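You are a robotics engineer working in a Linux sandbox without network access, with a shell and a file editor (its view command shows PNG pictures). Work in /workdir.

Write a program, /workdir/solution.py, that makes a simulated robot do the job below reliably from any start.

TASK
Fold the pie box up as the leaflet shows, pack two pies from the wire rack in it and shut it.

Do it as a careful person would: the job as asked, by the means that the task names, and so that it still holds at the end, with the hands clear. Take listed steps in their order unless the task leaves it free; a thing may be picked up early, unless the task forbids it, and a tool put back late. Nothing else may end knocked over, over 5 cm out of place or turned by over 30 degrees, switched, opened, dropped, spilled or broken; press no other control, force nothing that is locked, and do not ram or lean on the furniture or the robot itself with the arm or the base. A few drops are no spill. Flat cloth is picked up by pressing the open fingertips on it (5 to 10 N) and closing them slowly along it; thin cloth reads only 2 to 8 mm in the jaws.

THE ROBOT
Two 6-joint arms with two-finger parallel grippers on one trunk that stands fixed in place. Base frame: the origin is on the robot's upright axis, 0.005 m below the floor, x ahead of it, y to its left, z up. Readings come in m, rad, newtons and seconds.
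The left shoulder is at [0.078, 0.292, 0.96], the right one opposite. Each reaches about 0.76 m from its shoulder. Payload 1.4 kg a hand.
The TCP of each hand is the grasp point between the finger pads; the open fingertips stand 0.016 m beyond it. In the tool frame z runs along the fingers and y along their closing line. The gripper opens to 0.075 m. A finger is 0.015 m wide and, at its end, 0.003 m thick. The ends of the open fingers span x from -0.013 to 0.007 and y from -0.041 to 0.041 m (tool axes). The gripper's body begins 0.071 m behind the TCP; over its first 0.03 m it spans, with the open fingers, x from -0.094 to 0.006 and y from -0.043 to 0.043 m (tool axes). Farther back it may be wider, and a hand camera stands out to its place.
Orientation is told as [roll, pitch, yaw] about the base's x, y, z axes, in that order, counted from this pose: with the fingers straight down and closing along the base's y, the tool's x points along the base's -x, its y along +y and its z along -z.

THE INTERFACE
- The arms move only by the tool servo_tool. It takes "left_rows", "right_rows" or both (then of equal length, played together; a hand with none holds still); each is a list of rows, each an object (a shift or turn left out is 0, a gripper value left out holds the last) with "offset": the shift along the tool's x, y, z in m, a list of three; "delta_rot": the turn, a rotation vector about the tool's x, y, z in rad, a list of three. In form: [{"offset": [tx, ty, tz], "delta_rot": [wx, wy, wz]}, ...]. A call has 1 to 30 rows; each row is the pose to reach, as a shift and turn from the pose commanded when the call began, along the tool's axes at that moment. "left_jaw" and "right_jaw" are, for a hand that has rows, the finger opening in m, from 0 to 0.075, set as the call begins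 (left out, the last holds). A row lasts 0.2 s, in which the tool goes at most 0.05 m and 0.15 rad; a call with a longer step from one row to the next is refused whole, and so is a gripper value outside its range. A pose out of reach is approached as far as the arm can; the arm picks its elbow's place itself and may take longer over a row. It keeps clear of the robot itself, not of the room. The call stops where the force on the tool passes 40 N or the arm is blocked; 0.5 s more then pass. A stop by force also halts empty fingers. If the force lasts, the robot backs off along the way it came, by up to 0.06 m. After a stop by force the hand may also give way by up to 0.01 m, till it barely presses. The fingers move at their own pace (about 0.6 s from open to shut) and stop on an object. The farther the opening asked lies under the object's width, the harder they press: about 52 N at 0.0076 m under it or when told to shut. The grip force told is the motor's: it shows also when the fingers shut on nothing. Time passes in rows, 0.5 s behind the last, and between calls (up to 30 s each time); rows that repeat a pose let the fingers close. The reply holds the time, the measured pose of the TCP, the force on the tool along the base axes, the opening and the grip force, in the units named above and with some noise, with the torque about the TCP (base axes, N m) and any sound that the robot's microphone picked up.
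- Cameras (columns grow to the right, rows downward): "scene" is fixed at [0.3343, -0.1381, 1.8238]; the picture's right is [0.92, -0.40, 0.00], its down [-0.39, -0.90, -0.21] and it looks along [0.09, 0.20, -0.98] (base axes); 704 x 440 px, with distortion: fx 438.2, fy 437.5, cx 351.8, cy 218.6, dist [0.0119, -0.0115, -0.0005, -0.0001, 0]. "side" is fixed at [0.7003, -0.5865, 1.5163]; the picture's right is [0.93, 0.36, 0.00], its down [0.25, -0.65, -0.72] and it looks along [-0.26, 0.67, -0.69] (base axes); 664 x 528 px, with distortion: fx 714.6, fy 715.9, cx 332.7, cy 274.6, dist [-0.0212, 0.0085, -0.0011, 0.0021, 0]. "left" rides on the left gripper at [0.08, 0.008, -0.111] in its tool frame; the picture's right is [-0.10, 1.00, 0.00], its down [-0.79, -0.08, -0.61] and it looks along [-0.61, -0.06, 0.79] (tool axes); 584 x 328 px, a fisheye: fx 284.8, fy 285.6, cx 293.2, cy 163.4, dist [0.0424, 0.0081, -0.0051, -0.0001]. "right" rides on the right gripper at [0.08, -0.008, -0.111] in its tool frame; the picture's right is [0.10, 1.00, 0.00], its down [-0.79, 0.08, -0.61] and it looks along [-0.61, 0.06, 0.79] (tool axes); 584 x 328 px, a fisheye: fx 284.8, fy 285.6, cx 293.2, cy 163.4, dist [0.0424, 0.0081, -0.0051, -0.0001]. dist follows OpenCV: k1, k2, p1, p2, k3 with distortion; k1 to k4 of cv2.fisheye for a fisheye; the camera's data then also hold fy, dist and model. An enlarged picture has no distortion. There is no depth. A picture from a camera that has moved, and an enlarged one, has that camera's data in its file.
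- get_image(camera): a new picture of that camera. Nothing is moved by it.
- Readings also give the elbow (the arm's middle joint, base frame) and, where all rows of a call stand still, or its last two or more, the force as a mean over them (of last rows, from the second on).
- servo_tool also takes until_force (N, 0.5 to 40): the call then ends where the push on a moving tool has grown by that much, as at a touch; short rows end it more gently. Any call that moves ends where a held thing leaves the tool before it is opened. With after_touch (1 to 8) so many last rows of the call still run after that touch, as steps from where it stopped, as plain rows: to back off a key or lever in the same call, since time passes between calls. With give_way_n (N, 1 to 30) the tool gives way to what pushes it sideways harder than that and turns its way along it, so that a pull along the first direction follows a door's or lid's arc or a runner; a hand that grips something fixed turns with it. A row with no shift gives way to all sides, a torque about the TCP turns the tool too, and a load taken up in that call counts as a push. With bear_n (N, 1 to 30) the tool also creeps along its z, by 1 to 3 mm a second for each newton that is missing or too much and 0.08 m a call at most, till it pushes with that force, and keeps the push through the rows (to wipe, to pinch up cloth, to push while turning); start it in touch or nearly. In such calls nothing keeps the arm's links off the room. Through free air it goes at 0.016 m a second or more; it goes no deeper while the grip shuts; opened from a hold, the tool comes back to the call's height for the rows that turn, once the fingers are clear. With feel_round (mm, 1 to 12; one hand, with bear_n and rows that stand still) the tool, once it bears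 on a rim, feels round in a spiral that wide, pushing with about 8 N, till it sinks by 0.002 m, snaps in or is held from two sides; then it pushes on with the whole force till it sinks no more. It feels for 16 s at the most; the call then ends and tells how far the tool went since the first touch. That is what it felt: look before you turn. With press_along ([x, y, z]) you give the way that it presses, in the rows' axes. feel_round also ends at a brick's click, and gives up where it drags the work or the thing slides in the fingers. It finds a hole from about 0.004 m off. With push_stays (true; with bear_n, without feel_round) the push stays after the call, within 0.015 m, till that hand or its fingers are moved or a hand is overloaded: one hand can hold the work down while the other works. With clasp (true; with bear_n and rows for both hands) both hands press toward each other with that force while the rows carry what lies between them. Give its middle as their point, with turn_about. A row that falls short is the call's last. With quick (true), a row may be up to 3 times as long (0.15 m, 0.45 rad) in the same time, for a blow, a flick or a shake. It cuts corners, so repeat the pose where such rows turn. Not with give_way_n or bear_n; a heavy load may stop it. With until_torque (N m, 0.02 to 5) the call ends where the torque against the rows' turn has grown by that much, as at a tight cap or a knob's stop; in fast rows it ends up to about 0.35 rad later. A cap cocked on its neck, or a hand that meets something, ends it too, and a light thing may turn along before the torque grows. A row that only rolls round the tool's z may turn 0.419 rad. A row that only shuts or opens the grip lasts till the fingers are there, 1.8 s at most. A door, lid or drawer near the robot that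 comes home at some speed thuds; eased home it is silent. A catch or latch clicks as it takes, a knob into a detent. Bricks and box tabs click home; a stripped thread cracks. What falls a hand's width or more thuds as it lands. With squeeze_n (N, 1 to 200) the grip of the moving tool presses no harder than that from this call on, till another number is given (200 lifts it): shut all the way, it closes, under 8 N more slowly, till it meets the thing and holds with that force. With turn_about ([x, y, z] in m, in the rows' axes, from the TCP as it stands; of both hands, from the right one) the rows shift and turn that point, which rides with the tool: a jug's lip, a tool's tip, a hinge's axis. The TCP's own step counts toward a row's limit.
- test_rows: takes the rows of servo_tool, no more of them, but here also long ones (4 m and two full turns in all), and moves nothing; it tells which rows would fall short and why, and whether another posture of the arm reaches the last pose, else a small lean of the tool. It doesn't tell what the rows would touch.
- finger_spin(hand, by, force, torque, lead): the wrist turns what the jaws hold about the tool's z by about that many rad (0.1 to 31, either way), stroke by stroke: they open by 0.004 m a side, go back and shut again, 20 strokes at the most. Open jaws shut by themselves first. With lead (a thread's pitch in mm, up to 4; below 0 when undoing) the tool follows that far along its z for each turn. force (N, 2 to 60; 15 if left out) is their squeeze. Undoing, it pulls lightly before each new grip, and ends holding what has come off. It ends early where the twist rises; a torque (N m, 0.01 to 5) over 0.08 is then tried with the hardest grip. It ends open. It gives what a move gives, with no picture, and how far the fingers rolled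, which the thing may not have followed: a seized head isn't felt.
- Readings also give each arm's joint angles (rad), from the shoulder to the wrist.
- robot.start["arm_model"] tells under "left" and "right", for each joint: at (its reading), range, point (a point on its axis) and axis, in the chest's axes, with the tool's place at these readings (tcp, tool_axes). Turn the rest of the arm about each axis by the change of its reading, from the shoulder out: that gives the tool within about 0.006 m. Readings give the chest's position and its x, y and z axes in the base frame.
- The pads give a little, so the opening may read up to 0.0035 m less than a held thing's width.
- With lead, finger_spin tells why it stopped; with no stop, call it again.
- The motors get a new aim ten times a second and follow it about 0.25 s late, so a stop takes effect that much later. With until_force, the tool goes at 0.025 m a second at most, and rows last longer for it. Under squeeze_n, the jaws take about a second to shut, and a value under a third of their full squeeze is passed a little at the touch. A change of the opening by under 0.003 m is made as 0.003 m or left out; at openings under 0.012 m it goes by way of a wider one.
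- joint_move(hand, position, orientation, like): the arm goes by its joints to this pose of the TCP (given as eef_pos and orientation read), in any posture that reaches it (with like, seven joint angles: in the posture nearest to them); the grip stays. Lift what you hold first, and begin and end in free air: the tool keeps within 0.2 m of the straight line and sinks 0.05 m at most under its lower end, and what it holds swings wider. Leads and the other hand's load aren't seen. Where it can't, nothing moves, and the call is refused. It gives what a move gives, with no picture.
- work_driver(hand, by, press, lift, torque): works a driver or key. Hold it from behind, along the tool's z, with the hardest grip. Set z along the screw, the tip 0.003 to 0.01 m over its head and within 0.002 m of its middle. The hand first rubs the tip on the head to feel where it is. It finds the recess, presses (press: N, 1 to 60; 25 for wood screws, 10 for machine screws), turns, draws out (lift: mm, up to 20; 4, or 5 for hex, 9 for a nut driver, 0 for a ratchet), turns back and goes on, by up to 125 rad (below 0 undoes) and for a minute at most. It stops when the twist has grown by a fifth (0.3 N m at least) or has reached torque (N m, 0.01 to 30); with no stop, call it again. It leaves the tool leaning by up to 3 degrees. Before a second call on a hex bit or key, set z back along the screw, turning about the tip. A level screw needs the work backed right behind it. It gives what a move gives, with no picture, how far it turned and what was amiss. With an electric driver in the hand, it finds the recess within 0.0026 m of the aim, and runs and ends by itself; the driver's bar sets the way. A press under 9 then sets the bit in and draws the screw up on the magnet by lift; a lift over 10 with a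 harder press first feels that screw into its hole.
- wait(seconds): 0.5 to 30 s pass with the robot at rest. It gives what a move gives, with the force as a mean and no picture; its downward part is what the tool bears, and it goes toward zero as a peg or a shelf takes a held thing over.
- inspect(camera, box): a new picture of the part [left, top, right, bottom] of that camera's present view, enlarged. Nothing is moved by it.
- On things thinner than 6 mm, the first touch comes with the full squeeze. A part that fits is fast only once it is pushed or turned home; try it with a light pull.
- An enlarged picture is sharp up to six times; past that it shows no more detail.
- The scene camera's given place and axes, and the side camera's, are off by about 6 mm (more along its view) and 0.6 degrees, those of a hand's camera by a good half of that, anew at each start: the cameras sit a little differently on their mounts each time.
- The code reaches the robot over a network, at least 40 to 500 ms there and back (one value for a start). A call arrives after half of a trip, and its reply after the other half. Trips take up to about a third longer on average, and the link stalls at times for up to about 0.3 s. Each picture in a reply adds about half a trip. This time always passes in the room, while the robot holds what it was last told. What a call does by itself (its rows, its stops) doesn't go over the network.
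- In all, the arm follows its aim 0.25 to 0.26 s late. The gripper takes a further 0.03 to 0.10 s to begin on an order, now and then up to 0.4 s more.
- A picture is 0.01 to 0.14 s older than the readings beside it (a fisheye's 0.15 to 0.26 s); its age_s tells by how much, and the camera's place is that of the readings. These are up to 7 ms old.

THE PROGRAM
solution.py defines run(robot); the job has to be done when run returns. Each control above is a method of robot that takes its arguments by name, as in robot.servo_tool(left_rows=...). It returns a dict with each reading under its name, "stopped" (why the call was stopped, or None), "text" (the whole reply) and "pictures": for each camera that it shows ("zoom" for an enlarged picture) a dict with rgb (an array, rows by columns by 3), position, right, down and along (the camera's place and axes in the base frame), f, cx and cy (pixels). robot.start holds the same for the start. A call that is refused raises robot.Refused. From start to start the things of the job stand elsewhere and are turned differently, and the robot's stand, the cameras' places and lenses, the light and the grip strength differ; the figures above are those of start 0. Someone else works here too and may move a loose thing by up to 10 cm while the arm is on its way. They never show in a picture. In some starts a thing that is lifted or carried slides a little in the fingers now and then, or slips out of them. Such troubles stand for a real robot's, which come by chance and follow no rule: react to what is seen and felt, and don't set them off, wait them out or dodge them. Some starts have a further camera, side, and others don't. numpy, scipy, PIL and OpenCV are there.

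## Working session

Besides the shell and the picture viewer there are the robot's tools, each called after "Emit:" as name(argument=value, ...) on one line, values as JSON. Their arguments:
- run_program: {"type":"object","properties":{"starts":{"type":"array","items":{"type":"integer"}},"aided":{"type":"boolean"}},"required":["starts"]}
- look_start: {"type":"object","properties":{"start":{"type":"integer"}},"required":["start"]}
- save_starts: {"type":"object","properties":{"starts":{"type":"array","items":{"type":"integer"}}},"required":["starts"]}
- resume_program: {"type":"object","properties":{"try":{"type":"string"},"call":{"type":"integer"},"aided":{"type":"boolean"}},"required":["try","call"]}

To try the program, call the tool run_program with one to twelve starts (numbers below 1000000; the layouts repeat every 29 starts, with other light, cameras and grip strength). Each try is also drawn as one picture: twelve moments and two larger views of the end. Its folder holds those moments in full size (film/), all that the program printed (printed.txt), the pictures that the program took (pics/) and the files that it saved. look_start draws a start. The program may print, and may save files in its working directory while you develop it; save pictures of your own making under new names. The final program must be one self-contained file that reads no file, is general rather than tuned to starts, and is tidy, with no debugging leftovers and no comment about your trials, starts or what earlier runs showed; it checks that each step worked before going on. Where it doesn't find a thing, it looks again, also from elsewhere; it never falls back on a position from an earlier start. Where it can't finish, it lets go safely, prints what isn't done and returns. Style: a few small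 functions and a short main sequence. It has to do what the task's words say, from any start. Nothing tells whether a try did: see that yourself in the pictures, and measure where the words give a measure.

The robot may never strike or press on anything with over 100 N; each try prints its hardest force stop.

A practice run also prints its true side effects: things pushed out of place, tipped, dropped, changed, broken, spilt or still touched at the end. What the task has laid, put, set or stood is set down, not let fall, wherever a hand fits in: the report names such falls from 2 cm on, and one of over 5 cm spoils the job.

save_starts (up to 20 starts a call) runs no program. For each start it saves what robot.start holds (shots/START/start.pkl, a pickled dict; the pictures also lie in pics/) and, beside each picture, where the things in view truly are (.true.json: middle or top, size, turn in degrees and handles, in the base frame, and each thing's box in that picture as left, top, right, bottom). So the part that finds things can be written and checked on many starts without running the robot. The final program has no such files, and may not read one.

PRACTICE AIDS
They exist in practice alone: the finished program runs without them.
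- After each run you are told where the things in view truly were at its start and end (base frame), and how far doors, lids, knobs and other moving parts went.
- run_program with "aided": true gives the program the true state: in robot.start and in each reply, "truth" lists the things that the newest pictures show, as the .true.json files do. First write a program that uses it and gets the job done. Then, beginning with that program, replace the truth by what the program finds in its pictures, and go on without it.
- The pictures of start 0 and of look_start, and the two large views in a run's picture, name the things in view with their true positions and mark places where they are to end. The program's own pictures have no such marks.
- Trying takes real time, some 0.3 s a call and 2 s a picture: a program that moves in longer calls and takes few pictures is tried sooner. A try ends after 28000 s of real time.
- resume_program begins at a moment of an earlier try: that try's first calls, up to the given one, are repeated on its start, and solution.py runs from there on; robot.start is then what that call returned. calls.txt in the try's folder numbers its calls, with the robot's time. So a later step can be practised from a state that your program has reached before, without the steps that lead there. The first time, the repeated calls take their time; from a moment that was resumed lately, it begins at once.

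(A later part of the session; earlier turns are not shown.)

Emit:
run_program(starts=[2,5,13,16,17,21,23,24,25,26,27,28], aided=true)

```text
start 2: the program ran to its end; ended at 2567 s after 1178 calls; force stops 0; side effects: bx rack was pushed out of place; picture: runs/079_start2/film.png
truly, at the start (base frame, m): pie box middle [0.491, 0.314, 0.726], turned 47.0 degrees; pie middle [0.712, 0.156, 0.753], turned -70.0 degrees; pie box inside top [0.489, 0.315, 0.728], turned 47.0 degrees; pie middle [0.746, 0.075, 0.754], turned -63.0 degrees; pie box left back ear middle [0.349, 0.301, 0.726], turned to 0.0 degrees (shut 90.0, open 0.0); pie box left lid wing middle [0.288, 0.372, 0.726], turned to 0.0 degrees (shut 90.0, open 0.0); pie box left side middle [0.417, 0.236, 0.726], turned to 0.0 degrees (shut 90.0, open 0.0); pie box back wall middle [0.422, 0.379, 0.726], turned to -0.0 degrees (shut 90.0, open 0.0); pie box lid middle [0.356, 0.44, 0.726], turned to 0.0 degrees (shut 90.0, open 0.0); pie box left front ear middle [0.487, 0.171, 0.726], turned to -0.0 degrees (shut 90.0, open 0.0); pie box lid flap middle [0.295, 0.499, 0.726], turned to 0.0 degrees (shut 90.0, open 0.0); pie box front wall middle [0.56, 0.249, 0.726], turned to -0.0 degrees (shut 90.0, open 0.0); pie box right back ear middle [0.495, 0.457, 0.726], turned to 0.0 degrees (shut 90.0, open 0.0); pie box right lid wing middle [0.42, 0.513, 0.726], turned to 0.0 degrees (shut 90.0, open 0.0); pie box wall top middle [0.581, 0.23, 0.726], turned to -0.0 degrees (shut 90.0, open 0.0); pie box right side middle [0.564, 0.392, 0.726], turned to -0.0 degrees (shut 90.0, open 0.0)
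truly, at the end (base frame, m): pie box middle [0.484, 0.106, 0.726], turned 28.0 degrees; pie middle [0.507, 0.129, 0.742], turned -152.0 degrees; pie box inside top [0.483, 0.107, 0.728], turned 28.0 degrees; pie middle [0.449, 0.101, 0.742], turned -151.0 degrees; teal t-shirt middle [-0.065, 0.637, 0.748], its own corners (two of the hem, then the upper outer ends) [[-0.1, 0.553, 0.727], [-0.011, 0.577, 0.74], [0.039, 0.633, 0.736], [-0.168, 0.667, 0.726]], the middle of its top edge [0.023, 0.706, 0.739], 24% lying open
truly, parts that move: pie box left back ear turns from 90 (shut) to 0 (open) degrees: 0 at the start, -36.7 to 159.7 on the way, 89.5 at the end; pie box left lid wing turns from 90 (shut) to 0 (open) degrees: 0 at the start, 0 to 153.2 on the way, 90.5 at the end; pie box left side turns from 90 (shut) to 0 (open) degrees: 0 at the start, 0 to 148.8 on the way, 89.8 at the end; pie box back wall turns from 90 (shut) to 0 (open) degrees: -0 at the start, -2.6 to 90.5 on the way, 87.7 at the end; pie box lid turns from 90 (shut) to 0 (open) degrees: 0 at the start, -4.1 to 95.3 on the way, 95.2 at the end; pie box left front ear turns from 90 (shut) to 0 (open) degrees: -0 at the start, -36.8 to 159.6 on the way, 89.6 at the end; pie box lid flap turns from 90 (shut) to 0 (open) degrees: 0 at the start, -10.3 to 102.7 on the way, 84.4 at the end; pie box front wall turns from 90 (shut) to 0 (open) degrees: -0 at the start, -1.7 to 90.6 on the way, 89.4 at the end

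start 5: the program ran to its end; ended at 2823 s after 1241 calls; force stops 0; side effects: none; picture: runs/079_start5/film.png
truly, at the start (base frame, m): pie box middle [0.43, 0.155, 0.727], turned 32.0 degrees; pie middle [0.702, -0.115, 0.755], turned 11.0 degrees; pie box inside top [0.43, 0.156, 0.729], turned 32.0 degrees; pie middle [0.614, -0.125, 0.754], turned 4.0 degrees; pie box back wall middle [0.38, 0.235, 0.727], turned to -0.0 degrees (shut 90.0, open 0.0); pie box left back ear middle [0.29, 0.178, 0.727], turned to 0.0 degrees (shut 90.0, open 0.0); pie box lid middle [0.333, 0.311, 0.727], turned to 0.0 degrees (shut 90.0, open 0.0); pie box left lid wing middle [0.25, 0.263, 0.727], turned to 0.0 degrees (shut 90.0, open 0.0); pie box left side middle [0.339, 0.098, 0.727], turned to 0.0 degrees (shut 90.0, open 0.0); pie box right back ear middle [0.471, 0.291, 0.727], turned to 0.0 degrees (shut 90.0, open 0.0); pie box right lid wing middle [0.413, 0.365, 0.727], turned to 0.0 degrees (shut 90.0, open 0.0); pie box lid flap middle [0.288, 0.383, 0.727], turned to 0.0 degrees (shut 90.0, open 0.0); pie box right side middle [0.521, 0.211, 0.727], turned to -0.0 degrees (shut 90.0, open 0.0); pie box front wall middle [0.481, 0.074, 0.727], turned to -0.0 degrees (shut 90.0, open 0.0); pie box left front ear middle [0.39, 0.017, 0.727], turned to -0.0 degrees (shut 90.0, open 0.0); pie box wall top middle [0.496, 0.05, 0.727], turned to -0.0 degrees (shut 90.0, open 0.0)
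truly, at the end (base frame, m): pie box middle [0.393, 0.145, 0.727], turned 5.0 degrees; pie middle [0.7, -0.114, 0.755], turned 11.0 degrees; pie box inside top [0.393, 0.147, 0.729], turned 5.0 degrees; pie middle [0.613, -0.124, 0.754], turned 4.0 degrees; pie box lid flap middle [0.374, 0.374, 0.83], turned to 58.9 degrees (shut 90.0, open 0.0); pie box left lid wing middle [0.303, 0.303, 0.799], turned to 91.6 degrees (shut 90.0, open 0.0); pie box lid middle [0.379, 0.316, 0.78], turned to -1.0 degrees (shut 90.0, open 0.0); teal t-shirt middle [0.057, 0.653, 0.749], its own corners (two of the hem, then the upper outer ends) [[0.006, 0.577, 0.727], [0.098, 0.583, 0.741], [0.158, 0.627, 0.737], [-0.038, 0.702, 0.727]], the middle of its top edge [0.157, 0.703, 0.74], 24% lying open; pie box right lid wing middle [0.456, 0.316, 0.799], turned to 90.3 degrees (shut 90.0, open 0.0); pie box left back ear middle [0.334, 0.206, 0.753], turned to 90.4 degrees (shut 90.0, open 0.0); pie box back wall middle [0.385, 0.236, 0.739], turned to 28.0 degrees (shut 90.0, open 0.0); pie box right back ear middle [0.441, 0.215, 0.753], turned to 90.1 degrees (shut 90.0, open 0.0); pie box left side middle [0.311, 0.138, 0.753], turned to 89.2 degrees (shut 90.0, open 0.0)
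truly, parts that move: pie box back wall turns from 90 (shut) to 0 (open) degrees: -0 at the start, -1.9 to 82 on the way, 28 at the end; pie box left back ear turns from 90 (shut) to 0 (open) degrees: 0 at the start, -26.3 to 159.9 on the way, 90.4 at the end; pie box lid turns from 90 (shut) to 0 (open) degrees: 0 at the start, -2 to 1.9 on the way, -1 at the end; pie box left lid wing turns from 90 (shut) to 0 (open) degrees: 0 at the start, 0 to 153.2 on the way, 91.6 at the end; pie box left side turns from 90 (shut) to 0 (open) degrees: 0 at the start, 0 to 147.1 on the way, 89.2 at the end; pie box right back ear turns from 90 (shut) to 0 (open) degrees: 0 at the start, -42.4 to 159.4 on the way, 90.1 at the end; pie box right lid wing turns from 90 (shut) to 0 (open) degrees: 0 at the start, 0 to 154.7 on the way, 90.3 at the end; pie box lid flap turns from 90 (shut) to 0 (open) degrees: 0 at the start, -15.7 to 105 on the way, 58.9 at the end

start 13: the program ran to its end; ended at 2292 s after 1103 calls; force stops 0; side effects: none; picture: runs/079_start13/film.png
truly, at the start (base frame, m): pie box middle [0.443, 0.043, 0.729], turned 8.0 degrees; pie middle [0.692, -0.088, 0.755], turned 53.0 degrees; pie box inside top [0.443, 0.045, 0.73], turned 8.0 degrees; pie middle [0.634, -0.154, 0.755], turned 46.0 degrees; pie box lid flap middle [0.407, 0.31, 0.729], turned to 0.0 degrees (shut 90.0, open 0.0); teal t-shirt middle [0.06, 0.566, 0.751], its own corners (two of the hem, then the upper outer ends) [[0.004, 0.494, 0.729], [0.096, 0.493, 0.742], [0.159, 0.533, 0.738], [-0.031, 0.622, 0.728]], the middle of its top edge [0.164, 0.608, 0.741], 24% lying open; pie box left lid wing middle [0.323, 0.216, 0.729], turned to 0.0 degrees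 (shut 90.0, open 0.0); pie box lid middle [0.418, 0.226, 0.729], turned to -0.0 degrees (shut 90.0, open 0.0); pie box right lid wing middle [0.513, 0.242, 0.729], turned to 0.0 degrees (shut 90.0, open 0.0); pie box left back ear middle [0.324, 0.123, 0.729], turned to 0.0 degrees (shut 90.0, open 0.0); box leaflet middle [0.639, 0.302, 0.86], turned -63.0 degrees; pie box back wall middle [0.43, 0.137, 0.729], turned to -0.0 degrees (shut 90.0, open 0.0)
truly, at the end (base frame, m): pie box middle [0.399, 0.033, 0.729], turned 14.0 degrees; pie middle [0.428, 0.047, 0.744], turned 14.0 degrees; pie box inside top [0.399, 0.035, 0.73], turned 14.0 degrees; pie middle [0.365, 0.027, 0.744], turned -166.0 degrees; teal t-shirt middle [0.06, 0.566, 0.751], its own corners (two of the hem, then the upper outer ends) [[0.004, 0.494, 0.729], [0.096, 0.493, 0.742], [0.159, 0.533, 0.738], [-0.031, 0.622, 0.728]], the middle of its top edge [0.164, 0.608, 0.741], 24% lying open
truly, parts that move: pie box lid flap turns from 90 (shut) to 0 (open) degrees: 0 at the start, -12.3 to 106.4 on the way, 84.8 at the end; pie box left lid wing turns from 90 (shut) to 0 (open) degrees: 0 at the start, 0 to 153.5 on the way, 91 at the end; pie box lid turns from 90 (shut) to 0 (open) degrees: -0 at the start, -4 to 94.9 on the way, 94.9 at the end; pie box right lid wing turns from 90 (shut) to 0 (open) degrees: 0 at the start, 0 to 154.7 on the way, 90.1 at the end; pie box left back ear turns from 90 (shut) to 0 (open) degrees: 0 at the start, -27.9 to 159.2 on the way, 89.5 at the end; pie box back wall turns from 90 (shut) to 0 (open) degrees: -0 at the start, -4.8 to 90.5 on the way, 87.7 at the end; pie box right back ear turns from 90 (shut) to 0 (open) degrees: 0 at the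 start, -28.6 to 160 on the way, 89.5 at the end; pie box left side turns from 90 (shut) to 0 (open) degrees: 0 at the start, 0 to 146.9 on the way, 89.7 at the end

start 16: the program ran to its end; ended at 2745 s after 1119 calls; force stops 0; side effects: none; picture: runs/079_start16/film.png
truly, at the start (base frame, m): pie box middle [0.488, 0.158, 0.73], turned 37.0 degrees; pie middle [0.744, 0.079, 0.757], turned 80.0 degrees; pie box inside top [0.487, 0.159, 0.732], turned 37.0 degrees; pie middle [0.722, -0.006, 0.757], turned 73.0 degrees; pie box left lid wing middle [0.299, 0.25, 0.73], turned to 0.0 degrees (shut 90.0, open 0.0); pie box left back ear middle [0.346, 0.169, 0.73], turned to 0.0 degrees (shut 90.0, open 0.0); pie box lid middle [0.377, 0.305, 0.73], turned to -0.0 degrees (shut 90.0, open 0.0); pie box back wall middle [0.431, 0.234, 0.73], turned to -0.0 degrees (shut 90.0, open 0.0); pie box lid flap middle [0.326, 0.373, 0.73], turned to 0.0 degrees (shut 90.0, open 0.0); pie box left side middle [0.403, 0.094, 0.73], turned to 0.0 degrees (shut 90.0, open 0.0); pie box right lid wing middle [0.452, 0.366, 0.73], turned to 0.0 degrees (shut 90.0, open 0.0); pie box left front ear middle [0.46, 0.018, 0.73], turned to -0.0 degrees (shut 90.0, open 0.0); pie box right back ear middle [0.517, 0.298, 0.73], turned to 0.0 degrees (shut 90.0, open 0.0); pie box right side middle [0.574, 0.223, 0.73], turned to -0.0 degrees (shut 90.0, open 0.0); pie box front wall middle [0.545, 0.082, 0.73], turned to -0.0 degrees (shut 90.0, open 0.0); pie box wall top middle [0.563, 0.059, 0.73], turned to -0.0 degrees (shut 90.0, open 0.0)
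truly, at the end (base frame, m): pie box middle [0.431, 0.11, 0.731], turned 29.0 degrees; pie middle [0.744, 0.08, 0.757], turned 80.0 degrees; pie box inside top [0.43, 0.111, 0.732], turned 29.0 degrees; pie middle [0.722, -0.005, 0.757], turned 72.0 degrees; pie box lid flap middle [0.315, 0.315, 0.826], turned to 54.4 degrees (shut 90.0, open 0.0); teal t-shirt middle [0.035, 0.649, 0.752], its own corners (two of the hem, then the upper outer ends) [[-0.012, 0.571, 0.731], [0.079, 0.582, 0.744], [0.136, 0.63, 0.74], [-0.063, 0.693, 0.73]], the middle of its top edge [0.132, 0.705, 0.743], 24% lying open; pie box lid middle [0.345, 0.261, 0.779], turned to 0.1 degrees (shut 90.0, open 0.0); pie box right lid wing middle [0.415, 0.294, 0.797], turned to 89.7 degrees (shut 90.0, open 0.0); pie box left lid wing middle [0.281, 0.219, 0.797], turned to 91.4 degrees (shut 90.0, open 0.0); pie box back wall middle [0.385, 0.19, 0.741], turned to 24.6 degrees (shut 90.0, open 0.0)
truly, parts that move: pie box left lid wing turns from 90 (shut) to 0 (open) degrees: 0 at the start, 0 to 152.9 on the way, 91.4 at the end; pie box left back ear turns from 90 (shut) to 0 (open) degrees: 0 at the start, -27.9 to 159.1 on the way, 90.4 at the end; pie box lid turns from 90 (shut) to 0 (open) degrees: -0 at the start, -3.3 to 1.7 on the way, 0.1 at the end; pie box back wall turns from 90 (shut) to 0 (open) degrees: -0 at the start, -1.7 to 79 on the way, 24.6 at the end; pie box lid flap turns from 90 (shut) to 0 (open) degrees: 0 at the start, -15.9 to 100.4 on the way, 54.4 at the end; pie box left side turns from 90 (shut) to 0 (open) degrees: 0 at the start, 0 to 146.5 on the way, 89.2 at the end; pie box right lid wing turns from 90 (shut) to 0 (open) degrees: 0 at the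 start, 0 to 154.7 on the way, 89.7 at the end; pie box left front ear turns from 90 (shut) to 0 (open) degrees: -0 at the start, -27.9 to 159.1 on the way, 89.6 at the end

start 17: the program ran to its end; ended at 2400 s after 1133 calls; force stops 0; side effects: none; picture: runs/079_start17/film.png
truly, at the start (base frame, m): pie box middle [0.397, 0.125, 0.732], turned 18.0 degrees; pie middle [0.574, -0.165, 0.759], turned -180.0 degrees; pie box inside top [0.397, 0.126, 0.734], turned 18.0 degrees; pie middle [0.486, -0.17, 0.758], turned -173.0 degrees; napkin middle [0.472, -0.472, 0.752], its own corners [[0.424, -0.504, 0.733], [0.5, -0.559, 0.737], [0.54, -0.515, 0.735], [0.448, -0.347, 0.734]], 28% lying open; pie box left side middle [0.295, 0.092, 0.732], turned to 0.0 degrees (shut 90.0, open 0.0); pie box left back ear middle [0.267, 0.182, 0.732], turned to 0.0 degrees (shut 90.0, open 0.0); pie box left front ear middle [0.324, 0.002, 0.732], turned to -0.0 degrees (shut 90.0, open 0.0); pie box back wall middle [0.369, 0.215, 0.732], turned to -0.0 degrees (shut 90.0, open 0.0); pie box front wall middle [0.426, 0.034, 0.732], turned to -0.0 degrees (shut 90.0, open 0.0); pie box wall top middle [0.435, 0.007, 0.732], turned to -0.0 degrees (shut 90.0, open 0.0); pie box left lid wing middle [0.249, 0.274, 0.732], turned to 0.0 degrees (shut 90.0, open 0.0); pie box inner wall middle [0.443, -0.02, 0.732], turned to -0.0 degrees (shut 90.0, open 0.0); pie box lid middle [0.342, 0.3, 0.732], turned to 0.0 degrees (shut 90.0, open 0.0); pie box right side middle [0.499, 0.157, 0.732], turned to -0.0 degrees (shut 90.0, open 0.0); pie box right back ear middle [0.471, 0.247, 0.732], turned to 0.0 degrees (shut 90.0, open 0.0)
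truly, at the end (base frame, m): pie box middle [0.409, 0.029, 0.732], turned 16.0 degrees; pie middle [0.441, 0.041, 0.747], turned 16.0 degrees; pie box inside top [0.408, 0.031, 0.734], turned 16.0 degrees; pie middle [0.376, 0.025, 0.748], turned -164.0 degrees; napkin middle [0.472, -0.472, 0.752], its own corners [[0.424, -0.504, 0.733], [0.5, -0.559, 0.737], [0.54, -0.515, 0.735], [0.448, -0.347, 0.734]], 28% lying open; teal t-shirt middle [0.323, 0.735, 0.754], its own corners (two of the hem, then the upper outer ends) [[0.238, 0.703, 0.733], [0.315, 0.654, 0.746], [0.39, 0.655, 0.742], [0.274, 0.83, 0.732]], the middle of its top edge [0.433, 0.717, 0.745], 24% lying open
truly, parts that move: pie box left side turns from 90 (shut) to 0 (open) degrees: 0 at the start, 0 to 145.2 on the way, 89.7 at the end; pie box left back ear turns from 90 (shut) to 0 (open) degrees: 0 at the start, -24.9 to 159.3 on the way, 89.5 at the end; pie box left front ear turns from 90 (shut) to 0 (open) degrees: -0 at the start, -25 to 159.6 on the way, 89.6 at the end; pie box back wall turns from 90 (shut) to 0 (open) degrees: -0 at the start, -2.1 to 90.5 on the way, 87.7 at the end; pie box front wall turns from 90 (shut) to 0 (open) degrees: -0 at the start, -0.3 to 90.6 on the way, 89.4 at the end; pie box wall top turns from 90 (shut) to 0 (open) degrees: -0 at the start, -0.1 to 98.2 on the way, 90.4 at the end; pie box left lid wing turns from 90 (shut) to 0 (open) degrees: 0 at the start, 0 to 152.7 on the way, 89.8 at the end; pie box inner wall turns from 90 (shut) to 0 (open) degrees: -0 at the start, -0.1 to 106.9 on the way, 88.8 at the end

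start 21: the program ran to its end; ended at 2346 s after 1120 calls; force stops 0; side effects: none; picture: runs/079_start21/film.png
truly, at the start (base frame, m): pie box middle [0.431, 0.026, 0.726], turned 7.0 degrees; pie middle [0.668, -0.289, 0.753], turned -29.0 degrees; pie box inside top [0.43, 0.027, 0.727], turned 7.0 degrees; pie middle [0.594, -0.242, 0.753], turned -36.0 degrees; pie box lid flap middle [0.397, 0.293, 0.726], turned to 0.0 degrees (shut 90.0, open 0.0); pie box left front ear middle [0.337, -0.082, 0.726], turned to -0.0 degrees (shut 90.0, open 0.0); pie box inner wall middle [0.45, -0.125, 0.726], turned to -0.0 degrees (shut 90.0, open 0.0); teal t-shirt middle [0.161, 0.583, 0.748], its own corners (two of the hem, then the upper outer ends) [[0.096, 0.52, 0.726], [0.186, 0.506, 0.739], [0.254, 0.537, 0.735], [0.078, 0.651, 0.725]], the middle of its top edge [0.269, 0.611, 0.738], 24% lying open; pie box wall top middle [0.446, -0.097, 0.726], turned to -0.0 degrees (shut 90.0, open 0.0); pie box front wall middle [0.443, -0.068, 0.726], turned to -0.0 degrees (shut 90.0, open 0.0); pie box lid middle [0.407, 0.208, 0.726], turned to 0.0 degrees (shut 90.0, open 0.0); pie box left lid wing middle [0.312, 0.199, 0.726], turned to 0.0 degrees (shut 90.0, open 0.0); pie box left side middle [0.324, 0.012, 0.726], turned to 0.0 degrees (shut 90.0, open 0.0); pie box right lid wing middle [0.502, 0.224, 0.726], turned to 0.0 degrees (shut 90.0, open 0.0); pie box right front ear middle [0.549, -0.055, 0.726], turned to -0.0 degrees (shut 90.0, open 0.0); wire rack middle [0.631, -0.265, 0.732], turned -123.0 degrees
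truly, at the end (base frame, m): pie box middle [0.41, 0.026, 0.726], turned 17.0 degrees; pie middle [0.439, 0.034, 0.741], turned -163.0 degrees; pie box inside top [0.409, 0.027, 0.727], turned 17.0 degrees; pie middle [0.374, 0.024, 0.741], turned 17.0 degrees; teal t-shirt middle [0.161, 0.583, 0.748], its own corners (two of the hem, then the upper outer ends) [[0.096, 0.52, 0.726], [0.186, 0.506, 0.739], [0.254, 0.537, 0.735], [0.078, 0.651, 0.725]], the middle of its top edge [0.269, 0.611, 0.738], 24% lying open
truly, parts that move: pie box lid flap turns from 90 (shut) to 0 (open) degrees: 0 at the start, -16.4 to 110.6 on the way, 84.5 at the end; pie box left front ear turns from 90 (shut) to 0 (open) degrees: -0 at the start, -32.9 to 160.3 on the way, 89.6 at the end; pie box inner wall turns from 90 (shut) to 0 (open) degrees: -0 at the start, -0 to 107 on the way, 89.2 at the end; pie box wall top turns from 90 (shut) to 0 (open) degrees: -0 at the start, -0.2 to 97.9 on the way, 90 at the end; pie box front wall turns from 90 (shut) to 0 (open) degrees: -0 at the start, -2.5 to 90.7 on the way, 89.4 at the end; pie box lid turns from 90 (shut) to 0 (open) degrees: 0 at the start, -3.1 to 95.2 on the way, 95.2 at the end; pie box left lid wing turns from 90 (shut) to 0 (open) degrees: 0 at the start, 0 to 153.7 on the way, 91.3 at the end; pie box left side turns from 90 (shut) to 0 (open) degrees: 0 at the start, 0 to 147.9 on the way, 89.8 at the end

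start 23: the program ran to its end; ended at 2081 s after 850 calls; force stops 1, the hardest at 40 N; side effects: none; picture: runs/079_start23/film.png
truly, at the start (base frame, m): pie box middle [0.484, 0.187, 0.734], turned 13.0 degrees; pie middle [0.434, -0.122, 0.761], turned -51.0 degrees; pie box inside top [0.484, 0.189, 0.736], turned 13.0 degrees; pie middle [0.493, -0.188, 0.762], turned -44.0 degrees; pie box left side middle [0.38, 0.163, 0.734], turned to 0.0 degrees (shut 90.0, open 0.0); napkin middle [0.442, -0.398, 0.754], its own corners [[0.386, -0.412, 0.736], [0.44, -0.489, 0.739], [0.492, -0.46, 0.737], [0.46, -0.271, 0.736]], 28% lying open; pie box left back ear middle [0.359, 0.255, 0.734], turned to 0.0 degrees (shut 90.0, open 0.0); pie box left front ear middle [0.402, 0.07, 0.734], turned to -0.0 degrees (shut 90.0, open 0.0); pie box left lid wing middle [0.348, 0.348, 0.734], turned to 0.0 degrees (shut 90.0, open 0.0); pie box back wall middle [0.463, 0.279, 0.734], turned to -0.0 degrees (shut 90.0, open 0.0); pie box front wall middle [0.506, 0.095, 0.734], turned to -0.0 degrees (shut 90.0, open 0.0); pie box wall top middle [0.512, 0.067, 0.734], turned to -0.0 degrees (shut 90.0, open 0.0); pie box inner wall middle [0.519, 0.039, 0.734], turned to -0.0 degrees (shut 90.0, open 0.0); pie box lid middle [0.442, 0.367, 0.734], turned to -0.0 degrees (shut 90.0, open 0.0); pie box right side middle [0.589, 0.212, 0.734], turned to -0.0 degrees (shut 90.0, open 0.0); pie box right back ear middle [0.567, 0.303, 0.734], turned to 0.0 degrees (shut 90.0, open 0.0)
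truly, at the end (base frame, m): pie box middle [0.252, 0.156, 0.086], turned 166.0 degrees; pie middle [0.434, -0.122, 0.761], turned -51.0 degrees; pie box inside top [0.252, 0.157, 0.084], turned 166.0 degrees; pie middle [0.493, -0.188, 0.762], turned -44.0 degrees; napkin middle [0.442, -0.398, 0.754], its own corners [[0.386, -0.412, 0.736], [0.44, -0.489, 0.739], [0.492, -0.46, 0.737], [0.46, -0.271, 0.736]], 28% lying open; wooden saucer middle [0.499, -0.727, 0.743], turned -101.0 degrees; wire rack middle [0.464, -0.155, 0.741], turned -138.0 degrees
truly, parts that move: pie box left side turns from 90 (shut) to 0 (open) degrees: 0 at the start, 0 to 148.8 on the way, 88.8 at the end; pie box left back ear turns from 90 (shut) to 0 (open) degrees: 0 at the start, -36.9 to 159.7 on the way, 92.3 at the end; pie box left front ear turns from 90 (shut) to 0 (open) degrees: -0 at the start, -37 to 159.9 on the way, 89.6 at the end; pie box left lid wing turns from 90 (shut) to 0 (open) degrees: 0 at the start, 0 to 0 on the way, 0 at the end; pie box back wall turns from 90 (shut) to 0 (open) degrees: -0 at the start, -3.9 to 1.4 on the way, 0 at the end; pie box front wall turns from 90 (shut) to 0 (open) degrees: -0 at the start, -1.1 to 90.6 on the way, 89.5 at the end; pie box wall top turns from 90 (shut) to 0 (open) degrees: -0 at the start, -0.1 to 97.8 on the way, 80.9 at the end; pie box inner wall turns from 90 (shut) to 0 (open) degrees: -0 at the start, -0 to 108.1 on the way, 98.2 at the end

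start 24: the program ran to its end; ended at 1474 s after 696 calls; force stops 1, the hardest at 40 N; side effects: none; picture: runs/079_start24/film.png
truly, at the start (base frame, m): pie box middle [0.451, 0.182, 0.74], turned 50.0 degrees; pie middle [0.612, -0.008, 0.766], turned -171.0 degrees; pie box inside top [0.45, 0.183, 0.741], turned 50.0 degrees; pie middle [0.7, -0.001, 0.766], turned -178.0 degrees; pie box back wall middle [0.378, 0.243, 0.74], turned to -0.0 degrees (shut 90.0, open 0.0); pie box left back ear middle [0.31, 0.16, 0.74], turned to 0.0 degrees (shut 90.0, open 0.0); pie box lid middle [0.31, 0.3, 0.74], turned to -0.0 degrees (shut 90.0, open 0.0); pie box left lid wing middle [0.246, 0.229, 0.74], turned to 0.0 degrees (shut 90.0, open 0.0); pie box left side middle [0.382, 0.1, 0.74], turned to 0.0 degrees (shut 90.0, open 0.0); pie box right back ear middle [0.448, 0.324, 0.74], turned to 0.0 degrees (shut 90.0, open 0.0); pie box right lid wing middle [0.369, 0.376, 0.74], turned to 0.0 degrees (shut 90.0, open 0.0); pie box lid flap middle [0.245, 0.355, 0.74], turned to 0.0 degrees (shut 90.0, open 0.0); pie box right side middle [0.52, 0.264, 0.74], turned to -0.0 degrees (shut 90.0, open 0.0); pie box front wall middle [0.523, 0.121, 0.74], turned to -0.0 degrees (shut 90.0, open 0.0); pie box left front ear middle [0.455, 0.039, 0.74], turned to -0.0 degrees (shut 90.0, open 0.0); pie box wall top middle [0.545, 0.102, 0.74], turned to -0.0 degrees (shut 90.0, open 0.0)
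truly, at the end (base frame, m): pie box middle [0.348, 0.19, 0.74], turned 6.0 degrees; pie middle [0.613, -0.009, 0.766], turned -171.0 degrees; pie box inside top [0.348, 0.192, 0.741], turned 6.0 degrees; pie middle [0.701, -0.002, 0.766], turned -178.0 degrees; pie box lid flap middle [0.32, 0.458, 0.74], turned to 0.0 degrees (shut 90.0, open 0.0); pie box left lid wing middle [0.233, 0.366, 0.74], turned to 0.1 degrees (shut 90.0, open 0.0); pie box lid middle [0.329, 0.373, 0.74], turned to 0.0 degrees (shut 90.0, open 0.0); pie box right lid wing middle [0.424, 0.386, 0.74], turned to 0.1 degrees (shut 90.0, open 0.0); pie box left back ear middle [0.288, 0.249, 0.766], turned to 91.2 degrees (shut 90.0, open 0.0); pie box back wall middle [0.338, 0.284, 0.74], turned to -0.0 degrees (shut 90.0, open 0.0); box leaflet middle [0.53, 0.516, 0.871], turned -39.0 degrees; teal t-shirt middle [-0.036, 0.632, 0.762], its own corners (two of the hem, then the upper outer ends) [[-0.074, 0.55, 0.74], [0.015, 0.57, 0.753], [0.067, 0.624, 0.749], [-0.138, 0.665, 0.739]], the middle of its top edge [0.054, 0.698, 0.752], 24% lying open; pie box right back ear middle [0.396, 0.26, 0.767], turned to 91.5 degrees (shut 90.0, open 0.0); pie box left side middle [0.266, 0.181, 0.765], turned to 88.1 degrees (shut 90.0, open 0.0); pie box right side middle [0.431, 0.199, 0.765], turned to 85.9 degrees (shut 90.0, open 0.0); pie box left front ear middle [0.302, 0.118, 0.766], turned to 87.5 degrees (shut 90.0, open 0.0)
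truly, parts that move: pie box back wall turns from 90 (shut) to 0 (open) degrees: -0 at the start, -1.8 to 1 on the way, -0 at the end; pie box left back ear turns from 90 (shut) to 0 (open) degrees: 0 at the start, -27.9 to 159.5 on the way, 91.2 at the end; pie box lid turns from 90 (shut) to 0 (open) degrees: -0 at the start, -0.1 to 1.3 on the way, 0 at the end; pie box left lid wing turns from 90 (shut) to 0 (open) degrees: 0 at the start, 0 to 0.1 on the way, 0.1 at the end; pie box left side turns from 90 (shut) to 0 (open) degrees: 0 at the start, 0 to 146.8 on the way, 88.1 at the end; pie box right back ear turns from 90 (shut) to 0 (open) degrees: 0 at the start, -20.9 to 159.7 on the way, 91.5 at the end; pie box right lid wing turns from 90 (shut) to 0 (open) degrees: 0 at the start, 0 to 0.1 on the way, 0.1 at the end; pie box lid flap turns from 90 (shut) to 0 (open) degrees: 0 at the start, 0 to 0 on the way, 0 at the end

start 25: the program ran to its end; ended at 1167 s after 518 calls; force stops 0; side effects: none; picture: runs/079_start25/film.png
truly, at the start (base frame, m): pie box middle [0.538, 0.225, 0.722], turned 81.0 degrees; pie middle [0.637, -0.029, 0.749], turned 39.0 degrees; pie box inside top [0.537, 0.225, 0.724], turned 81.0 degrees; pie middle [0.702, 0.03, 0.749], turned 46.0 degrees; pie box lid middle [0.357, 0.254, 0.722], turned to -0.0 degrees (shut 90.0, open 0.0); pie box lid flap middle [0.273, 0.268, 0.722], turned to 0.0 degrees (shut 90.0, open 0.0); pie box left lid wing middle [0.338, 0.16, 0.722], turned to 0.0 degrees (shut 90.0, open 0.0); pie box back wall middle [0.445, 0.24, 0.722], turned to -0.0 degrees (shut 90.0, open 0.0); pie box right lid wing middle [0.369, 0.349, 0.722], turned to 0.0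 degrees (shut 90.0, open 0.0); pie box left back ear middle [0.428, 0.134, 0.722], turned to 0.0 degrees (shut 90.0, open 0.0); pie box right back ear middle [0.463, 0.345, 0.722], turned to 0.0 degrees (shut 90.0, open 0.0); pie box left side middle [0.521, 0.119, 0.722], turned to -0.0 degrees (shut 90.0, open 0.0); pie box right side middle [0.556, 0.33, 0.722], turned to -0.0 degrees (shut 90.0, open 0.0); pie box front wall middle [0.632, 0.209, 0.722], turned to -0.0 degrees (shut 90.0, open 0.0); pie box left front ear middle [0.615, 0.104, 0.722], turned to -0.0 degrees (shut 90.0, open 0.0); pie box right front ear middle [0.649, 0.315, 0.722], turned to -0.0 degrees (shut 90.0, open 0.0)
truly, at the end (base frame, m): pie box middle [0.4, 0.152, 0.722], turned 6.0 degrees; pie middle [0.637, -0.029, 0.749], turned 39.0 degrees; pie box inside top [0.4, 0.154, 0.724], turned 6.0 degrees; pie middle [0.702, 0.03, 0.749], turned 46.0 degrees; pie box lid flap middle [0.374, 0.42, 0.722], turned to 0.0 degrees (shut 90.0, open 0.0); pie box left lid wing middle [0.286, 0.329, 0.722], turned to 0.0 degrees (shut 90.0, open 0.0); pie box lid middle [0.382, 0.336, 0.722], turned to -0.0 degrees (shut 90.0, open 0.0); pie box left back ear middle [0.302, 0.236, 0.747], turned to -13.0 degrees (shut 90.0, open 0.0); teal t-shirt middle [-0.093, 0.611, 0.744], its own corners (two of the hem, then the upper outer ends) [[-0.126, 0.526, 0.722], [-0.038, 0.551, 0.736], [0.011, 0.607, 0.732], [-0.196, 0.638, 0.722]], the middle of its top edge [-0.005, 0.681, 0.735], 24% lying open; pie box right lid wing middle [0.477, 0.348, 0.722], turned to 0.1 degrees (shut 90.0, open 0.0); pie box back wall middle [0.391, 0.247, 0.722], turned to 0.0 degrees (shut 90.0, open 0.0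); pie box left side middle [0.318, 0.144, 0.748], turned to 86.5 degrees (shut 90.0, open 0.0)
truly, parts that move: pie box lid turns from 90 (shut) to 0 (open) degrees: -0 at the start, -0.1 to 0.2 on the way, -0 at the end; pie box lid flap turns from 90 (shut) to 0 (open) degrees: 0 at the start, 0 to 0 on the way, 0 at the end; pie box left lid wing turns from 90 (shut) to 0 (open) degrees: 0 at the start, 0 to 0 on the way, 0 at the end; pie box back wall turns from 90 (shut) to 0 (open) degrees: -0 at the start, -0.4 to -0 on the way, 0 at the end; pie box right lid wing turns from 90 (shut) to 0 (open) degrees: 0 at the start, 0 to 0.1 on the way, 0.1 at the end; pie box left back ear turns from 90 (shut) to 0 (open) degrees: 0 at the start, -27.9 to 0.3 on the way, -13 at the end; pie box right back ear turns from 90 (shut) to 0 (open) degrees: 0 at the start, 0 to 0.4 on the way, 0.3 at the end; pie box left side turns from 90 (shut) to 0 (open) degrees: -0 at the start, -0 to 146.6 on the way, 86.5 at the end

start 26: the program ran to its end; ended at 2980 s after 1285 calls; force stops 0; side effects: none; picture: runs/079_start26/film.png
truly, at the start (base frame, m): pie box middle [0.339, 0.125, 0.734], turned 23.0 degrees; pie middle [0.609, -0.05, 0.76], turned 25.0 degrees; pie box inside top [0.338, 0.127, 0.736], turned 23.0 degrees; pie middle [0.526, -0.082, 0.76], turned 18.0 degrees; pie box back wall middle [0.302, 0.213, 0.734], turned to -0.0 degrees (shut 90.0, open 0.0); pie box right side middle [0.437, 0.167, 0.734], turned to -0.0 degrees (shut 90.0, open 0.0); pie box right back ear middle [0.4, 0.254, 0.734], turned to 0.0 degrees (shut 90.0, open 0.0); pie box front wall middle [0.376, 0.038, 0.734], turned to -0.0 degrees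 (shut 90.0, open 0.0); pie box right front ear middle [0.475, 0.08, 0.734], turned to -0.0 degrees (shut 90.0, open 0.0); pie box left side middle [0.24, 0.083, 0.734], turned to 0.0 degrees (shut 90.0, open 0.0); pie box lid middle [0.267, 0.295, 0.734], turned to 0.0 degrees (shut 90.0, open 0.0); pie box left back ear middle [0.204, 0.17, 0.734], turned to 0.0 degrees (shut 90.0, open 0.0); pie box wall top middle [0.387, 0.012, 0.734], turned to -0.0 degrees (shut 90.0, open 0.0); pie box right lid wing middle [0.354, 0.335, 0.734], turned to 0.0 degrees (shut 90.0, open 0.0); pie box inner wall middle [0.399, -0.015, 0.734], turned to -0.0 degrees (shut 90.0, open 0.0); pie box left front ear middle [0.278, -0.004, 0.734], turned to -0.0 degrees (shut 90.0, open 0.0)
truly, at the end (base frame, m): pie box middle [0.374, 0.105, 0.734], turned -32.0 degrees; pie middle [0.403, 0.09, 0.749], turned -33.0 degrees; pie box inside top [0.375, 0.107, 0.736], turned -32.0 degrees; pie middle [0.562, -0.032, 0.76], turned 25.0 degrees; pie box left lid wing middle [0.398, 0.292, 0.798], turned to 88.3 degrees (shut 90.0, open 0.0); teal t-shirt middle [-0.038, 0.643, 0.756], its own corners (two of the hem, then the upper outer ends) [[-0.088, 0.567, 0.734], [0.003, 0.574, 0.748], [0.063, 0.618, 0.744], [-0.134, 0.692, 0.734]], the middle of its top edge [0.062, 0.694, 0.747], 24% lying open; box leaflet middle [0.528, 0.424, 0.865], turned -40.0 degrees; pie box lid flap middle [0.5, 0.309, 0.824], turned to 54.9 degrees (shut 90.0, open 0.0); pie box lid middle [0.466, 0.255, 0.779], turned to -1.2 degrees (shut 90.0, open 0.0); pie box left back ear middle [0.363, 0.189, 0.76], turned to 90.7 degrees (shut 90.0, open 0.0); pie box left side middle [0.305, 0.148, 0.76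], turned to 89.2 degrees (shut 90.0, open 0.0); pie box back wall middle [0.423, 0.184, 0.745], turned to 23.5 degrees (shut 90.0, open 0.0)
truly, parts that move: pie box back wall turns from 90 (shut) to 0 (open) degrees: -0 at the start, -4 to 81.4 on the way, 23.5 at the end; pie box right side turns from 90 (shut) to 0 (open) degrees: -0 at the start, -0 to 149.2 on the way, 89.1 at the end; pie box right back ear turns from 90 (shut) to 0 (open) degrees: 0 at the start, -38.5 to 159.4 on the way, 90.6 at the end; pie box front wall turns from 90 (shut) to 0 (open) degrees: -0 at the start, -1.2 to 90.6 on the way, 89.4 at the end; pie box right front ear turns from 90 (shut) to 0 (open) degrees: -0 at the start, -38.5 to 159.2 on the way, 89.6 at the end; pie box left side turns from 90 (shut) to 0 (open) degrees: 0 at the start, 0 to 146.7 on the way, 89.2 at the end; pie box lid turns from 90 (shut) to 0 (open) degrees: 0 at the start, -6.7 to 13.4 on the way, -1.2 at the end; pie box left back ear turns from 90 (shut) to 0 (open) degrees: 0 at the start, -27.9 to 159.6 on the way, 90.7 at the end

start 27: the program ran to its end; ended at 2448 s after 1050 calls; force stops 0; side effects: none; picture: runs/079_start27/film.png
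truly, at the start (base frame, m): pie box middle [0.409, 0.227, 0.724], turned -167.0 degrees; pie middle [0.719, 0.267, 0.75], turned 67.0 degrees; pie box inside top [0.409, 0.225, 0.726], turned -167.0 degrees; pie middle [0.68, 0.188, 0.75], turned 60.0 degrees; pie box inner wall middle [0.375, 0.375, 0.724], turned to -0.0 degrees (shut 90.0, open 0.0); pie box wall top middle [0.382, 0.347, 0.724], turned to -0.0 degrees (shut 90.0, open 0.0); pie box front wall middle [0.388, 0.319, 0.724], turned to -0.0 degrees (shut 90.0, open 0.0); pie box right lid wing middle [0.356, 0.023, 0.724], turned to 0.0 degrees (shut 90.0, open 0.0); pie box left front ear middle [0.492, 0.343, 0.724], turned to -0.0 degrees (shut 90.0, open 0.0); pie box right back ear middle [0.325, 0.111, 0.724], turned to 0.0 degrees (shut 90.0, open 0.0); pie box right front ear middle [0.284, 0.296, 0.724], turned to -0.0 degrees (shut 90.0, open 0.0); box leaflet middle [0.532, 0.586, 0.855], turned -35.0 degrees; pie box lid middle [0.449, 0.047, 0.724], turned to -0.0 degrees (shut 90.0, open 0.0); pie box lid flap middle [0.468, -0.036, 0.724], turned to 0.0 degrees (shut 90.0, open 0.0); pie box left side middle [0.513, 0.25, 0.724], turned to -0.0 degrees (shut 90.0, open 0.0); pie box right side middle [0.304, 0.203, 0.724], turned to -0.0 degrees (shut 90.0, open 0.0)
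truly, at the end (base frame, m): pie box middle [0.387, 0.182, 0.724], turned 4.0 degrees; pie middle [0.419, 0.192, 0.739], turned 3.0 degrees; pie box inside top [0.387, 0.184, 0.726], turned 4.0 degrees; pie middle [0.352, 0.185, 0.739], turned 4.0 degrees; pie box left back ear middle [0.33, 0.244, 0.75], turned to 89.5 degrees (shut 90.0, open 0.0); box leaflet middle [0.532, 0.586, 0.855], turned -35.0 degrees; pie box back wall middle [0.382, 0.252, 0.75], turned to 87.7 degrees (shut 90.0, open 0.0); pie box left lid wing middle [0.31, 0.182, 0.753], turned to 90.3 degrees (shut 90.0, open 0.0); pie box right back ear middle [0.435, 0.252, 0.75], turned to 89.5 degrees (shut 90.0, open 0.0); pie box left side middle [0.306, 0.176, 0.75], turned to 89.7 degrees (shut 90.0, open 0.0); pie box lid middle [0.387, 0.189, 0.773], turned to 94.6 degrees (shut 90.0, open 0.0); teal t-shirt middle [-0.112, 0.632, 0.746], its own corners (two of the hem, then the upper outer ends) [[-0.144, 0.547, 0.724], [-0.056, 0.574, 0.738], [-0.008, 0.632, 0.734], [-0.216, 0.658, 0.724]], the middle of its top edge [-0.027, 0.705, 0.737], 24% lying open
truly, parts that move: pie box inner wall turns from 90 (shut) to 0 (open) degrees: -0 at the start, -0.1 to 107.2 on the way, 89.4 at the end; pie box wall top turns from 90 (shut) to 0 (open) degrees: -0 at the start, -0.2 to 98.5 on the way, 89.8 at the end; pie box front wall turns from 90 (shut) to 0 (open) degrees: -0 at the start, -0.5 to 90.8 on the way, 89.4 at the end; pie box right lid wing turns from 90 (shut) to 0 (open) degrees: 0 at the start, 0 to 152.8 on the way, 89.5 at the end; pie box left front ear turns from 90 (shut) to 0 (open) degrees: -0 at the start, -27.8 to 159.2 on the way, 89.6 at the end; pie box right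 back ear turns from 90 (shut) to 0 (open) degrees: 0 at the start, -26.9 to 159.6 on the way, 89.5 at the end; pie box right front ear turns from 90 (shut) to 0 (open) degrees: -0 at the start, -26.9 to 159.7 on the way, 89.6 at the end; pie box lid turns from 90 (shut) to 0 (open) degrees: -0 at the start, -4 to 94.6 on the way, 94.6 at the end

start 28: the program ran to its end; ended at 2538 s after 1103 calls; force stops 0; side effects: none; picture: runs/079_start28/film.png
truly, at the start (base frame, m): pie box middle [0.417, 0.153, 0.736], turned 22.0 degrees; pie middle [0.48, -0.158, 0.762], turned 19.0 degrees; pie box inside top [0.416, 0.155, 0.737], turned 22.0 degrees; pie middle [0.562, -0.125, 0.762], turned 26.0 degrees; napkin middle [0.384, -0.426, 0.756], its own corners [[0.329, -0.444, 0.737], [0.388, -0.517, 0.74], [0.438, -0.486, 0.738], [0.395, -0.299, 0.737]], 28% lying open; pie box left side middle [0.318, 0.113, 0.736], turned to 0.0 degrees (shut 90.0, open 0.0); pie box left back ear middle [0.282, 0.2, 0.736], turned to 0.0 degrees (shut 90.0, open 0.0); pie box left front ear middle [0.354, 0.025, 0.736], turned to -0.0 degrees (shut 90.0, open 0.0); pie box back wall middle [0.381, 0.241, 0.736], turned to -0.0 degrees (shut 90.0, open 0.0); pie box front wall middle [0.453, 0.066, 0.736], turned to -0.0 degrees (shut 90.0, open 0.0); pie box left lid wing middle [0.257, 0.291, 0.736], turned to 0.0 degrees (shut 90.0, open 0.0); pie box wall top middle [0.463, 0.039, 0.736], turned to -0.0 degrees (shut 90.0, open 0.0); pie box lid middle [0.347, 0.324, 0.736], turned to -0.0 degrees (shut 90.0, open 0.0); pie box inner wall middle [0.474, 0.012, 0.736], turned to -0.0 degrees (shut 90.0, open 0.0); pie box right side middle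 [0.516, 0.194, 0.736], turned to -0.0 degrees (shut 90.0, open 0.0); pie box right back ear middle [0.48, 0.281, 0.736], turned to 0.0 degrees (shut 90.0, open 0.0)
truly, at the end (base frame, m): pie box middle [0.388, -0.009, 0.736], turned 16.0 degrees; pie middle [0.418, 0.005, 0.751], turned -164.0 degrees; pie box inside top [0.387, -0.008, 0.737], turned 16.0 degrees; pie middle [0.354, -0.013, 0.751], turned 17.0 degrees; napkin middle [0.384, -0.426, 0.756], its own corners [[0.329, -0.444, 0.737], [0.388, -0.517, 0.74], [0.438, -0.486, 0.738], [0.395, -0.299, 0.737]], 28% lying open; wooden saucer middle [0.462, -0.751, 0.744], turned -98.0 degrees; pie box left front ear middle [0.356, -0.087, 0.762], turned to 89.6 degrees (shut 90.0, open 0.0)
truly, parts that move: pie box left side turns from 90 (shut) to 0 (open) degrees: 0 at the start, 0 to 147.1 on the way, 89.8 at the end; pie box left back ear turns from 90 (shut) to 0 (open) degrees: 0 at the start, -29.4 to 159.5 on the way, 89.5 at the end; pie box left front ear turns from 90 (shut) to 0 (open) degrees: -0 at the start, -29.4 to 159.3 on the way, 89.6 at the end; pie box back wall turns from 90 (shut) to 0 (open) degrees: -0 at the start, -1.9 to 90.5 on the way, 87.7 at the end; pie box front wall turns from 90 (shut) to 0 (open) degrees: -0 at the start, -2.3 to 90.7 on the way, 89.4 at the end; pie box left lid wing turns from 90 (shut) to 0 (open) degrees: 0 at the start, 0 to 153 on the way, 90.7 at the end; pie box wall top turns from 90 (shut) to 0 (open) degrees: -0 at the start, -0.1 to 98.3 on the way, 91 at the end; pie box lid turns from 90 (shut) to 0 (open) degrees: -0 at the start, -2.7 to 95.3 on the way, 95.2 at the end
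```

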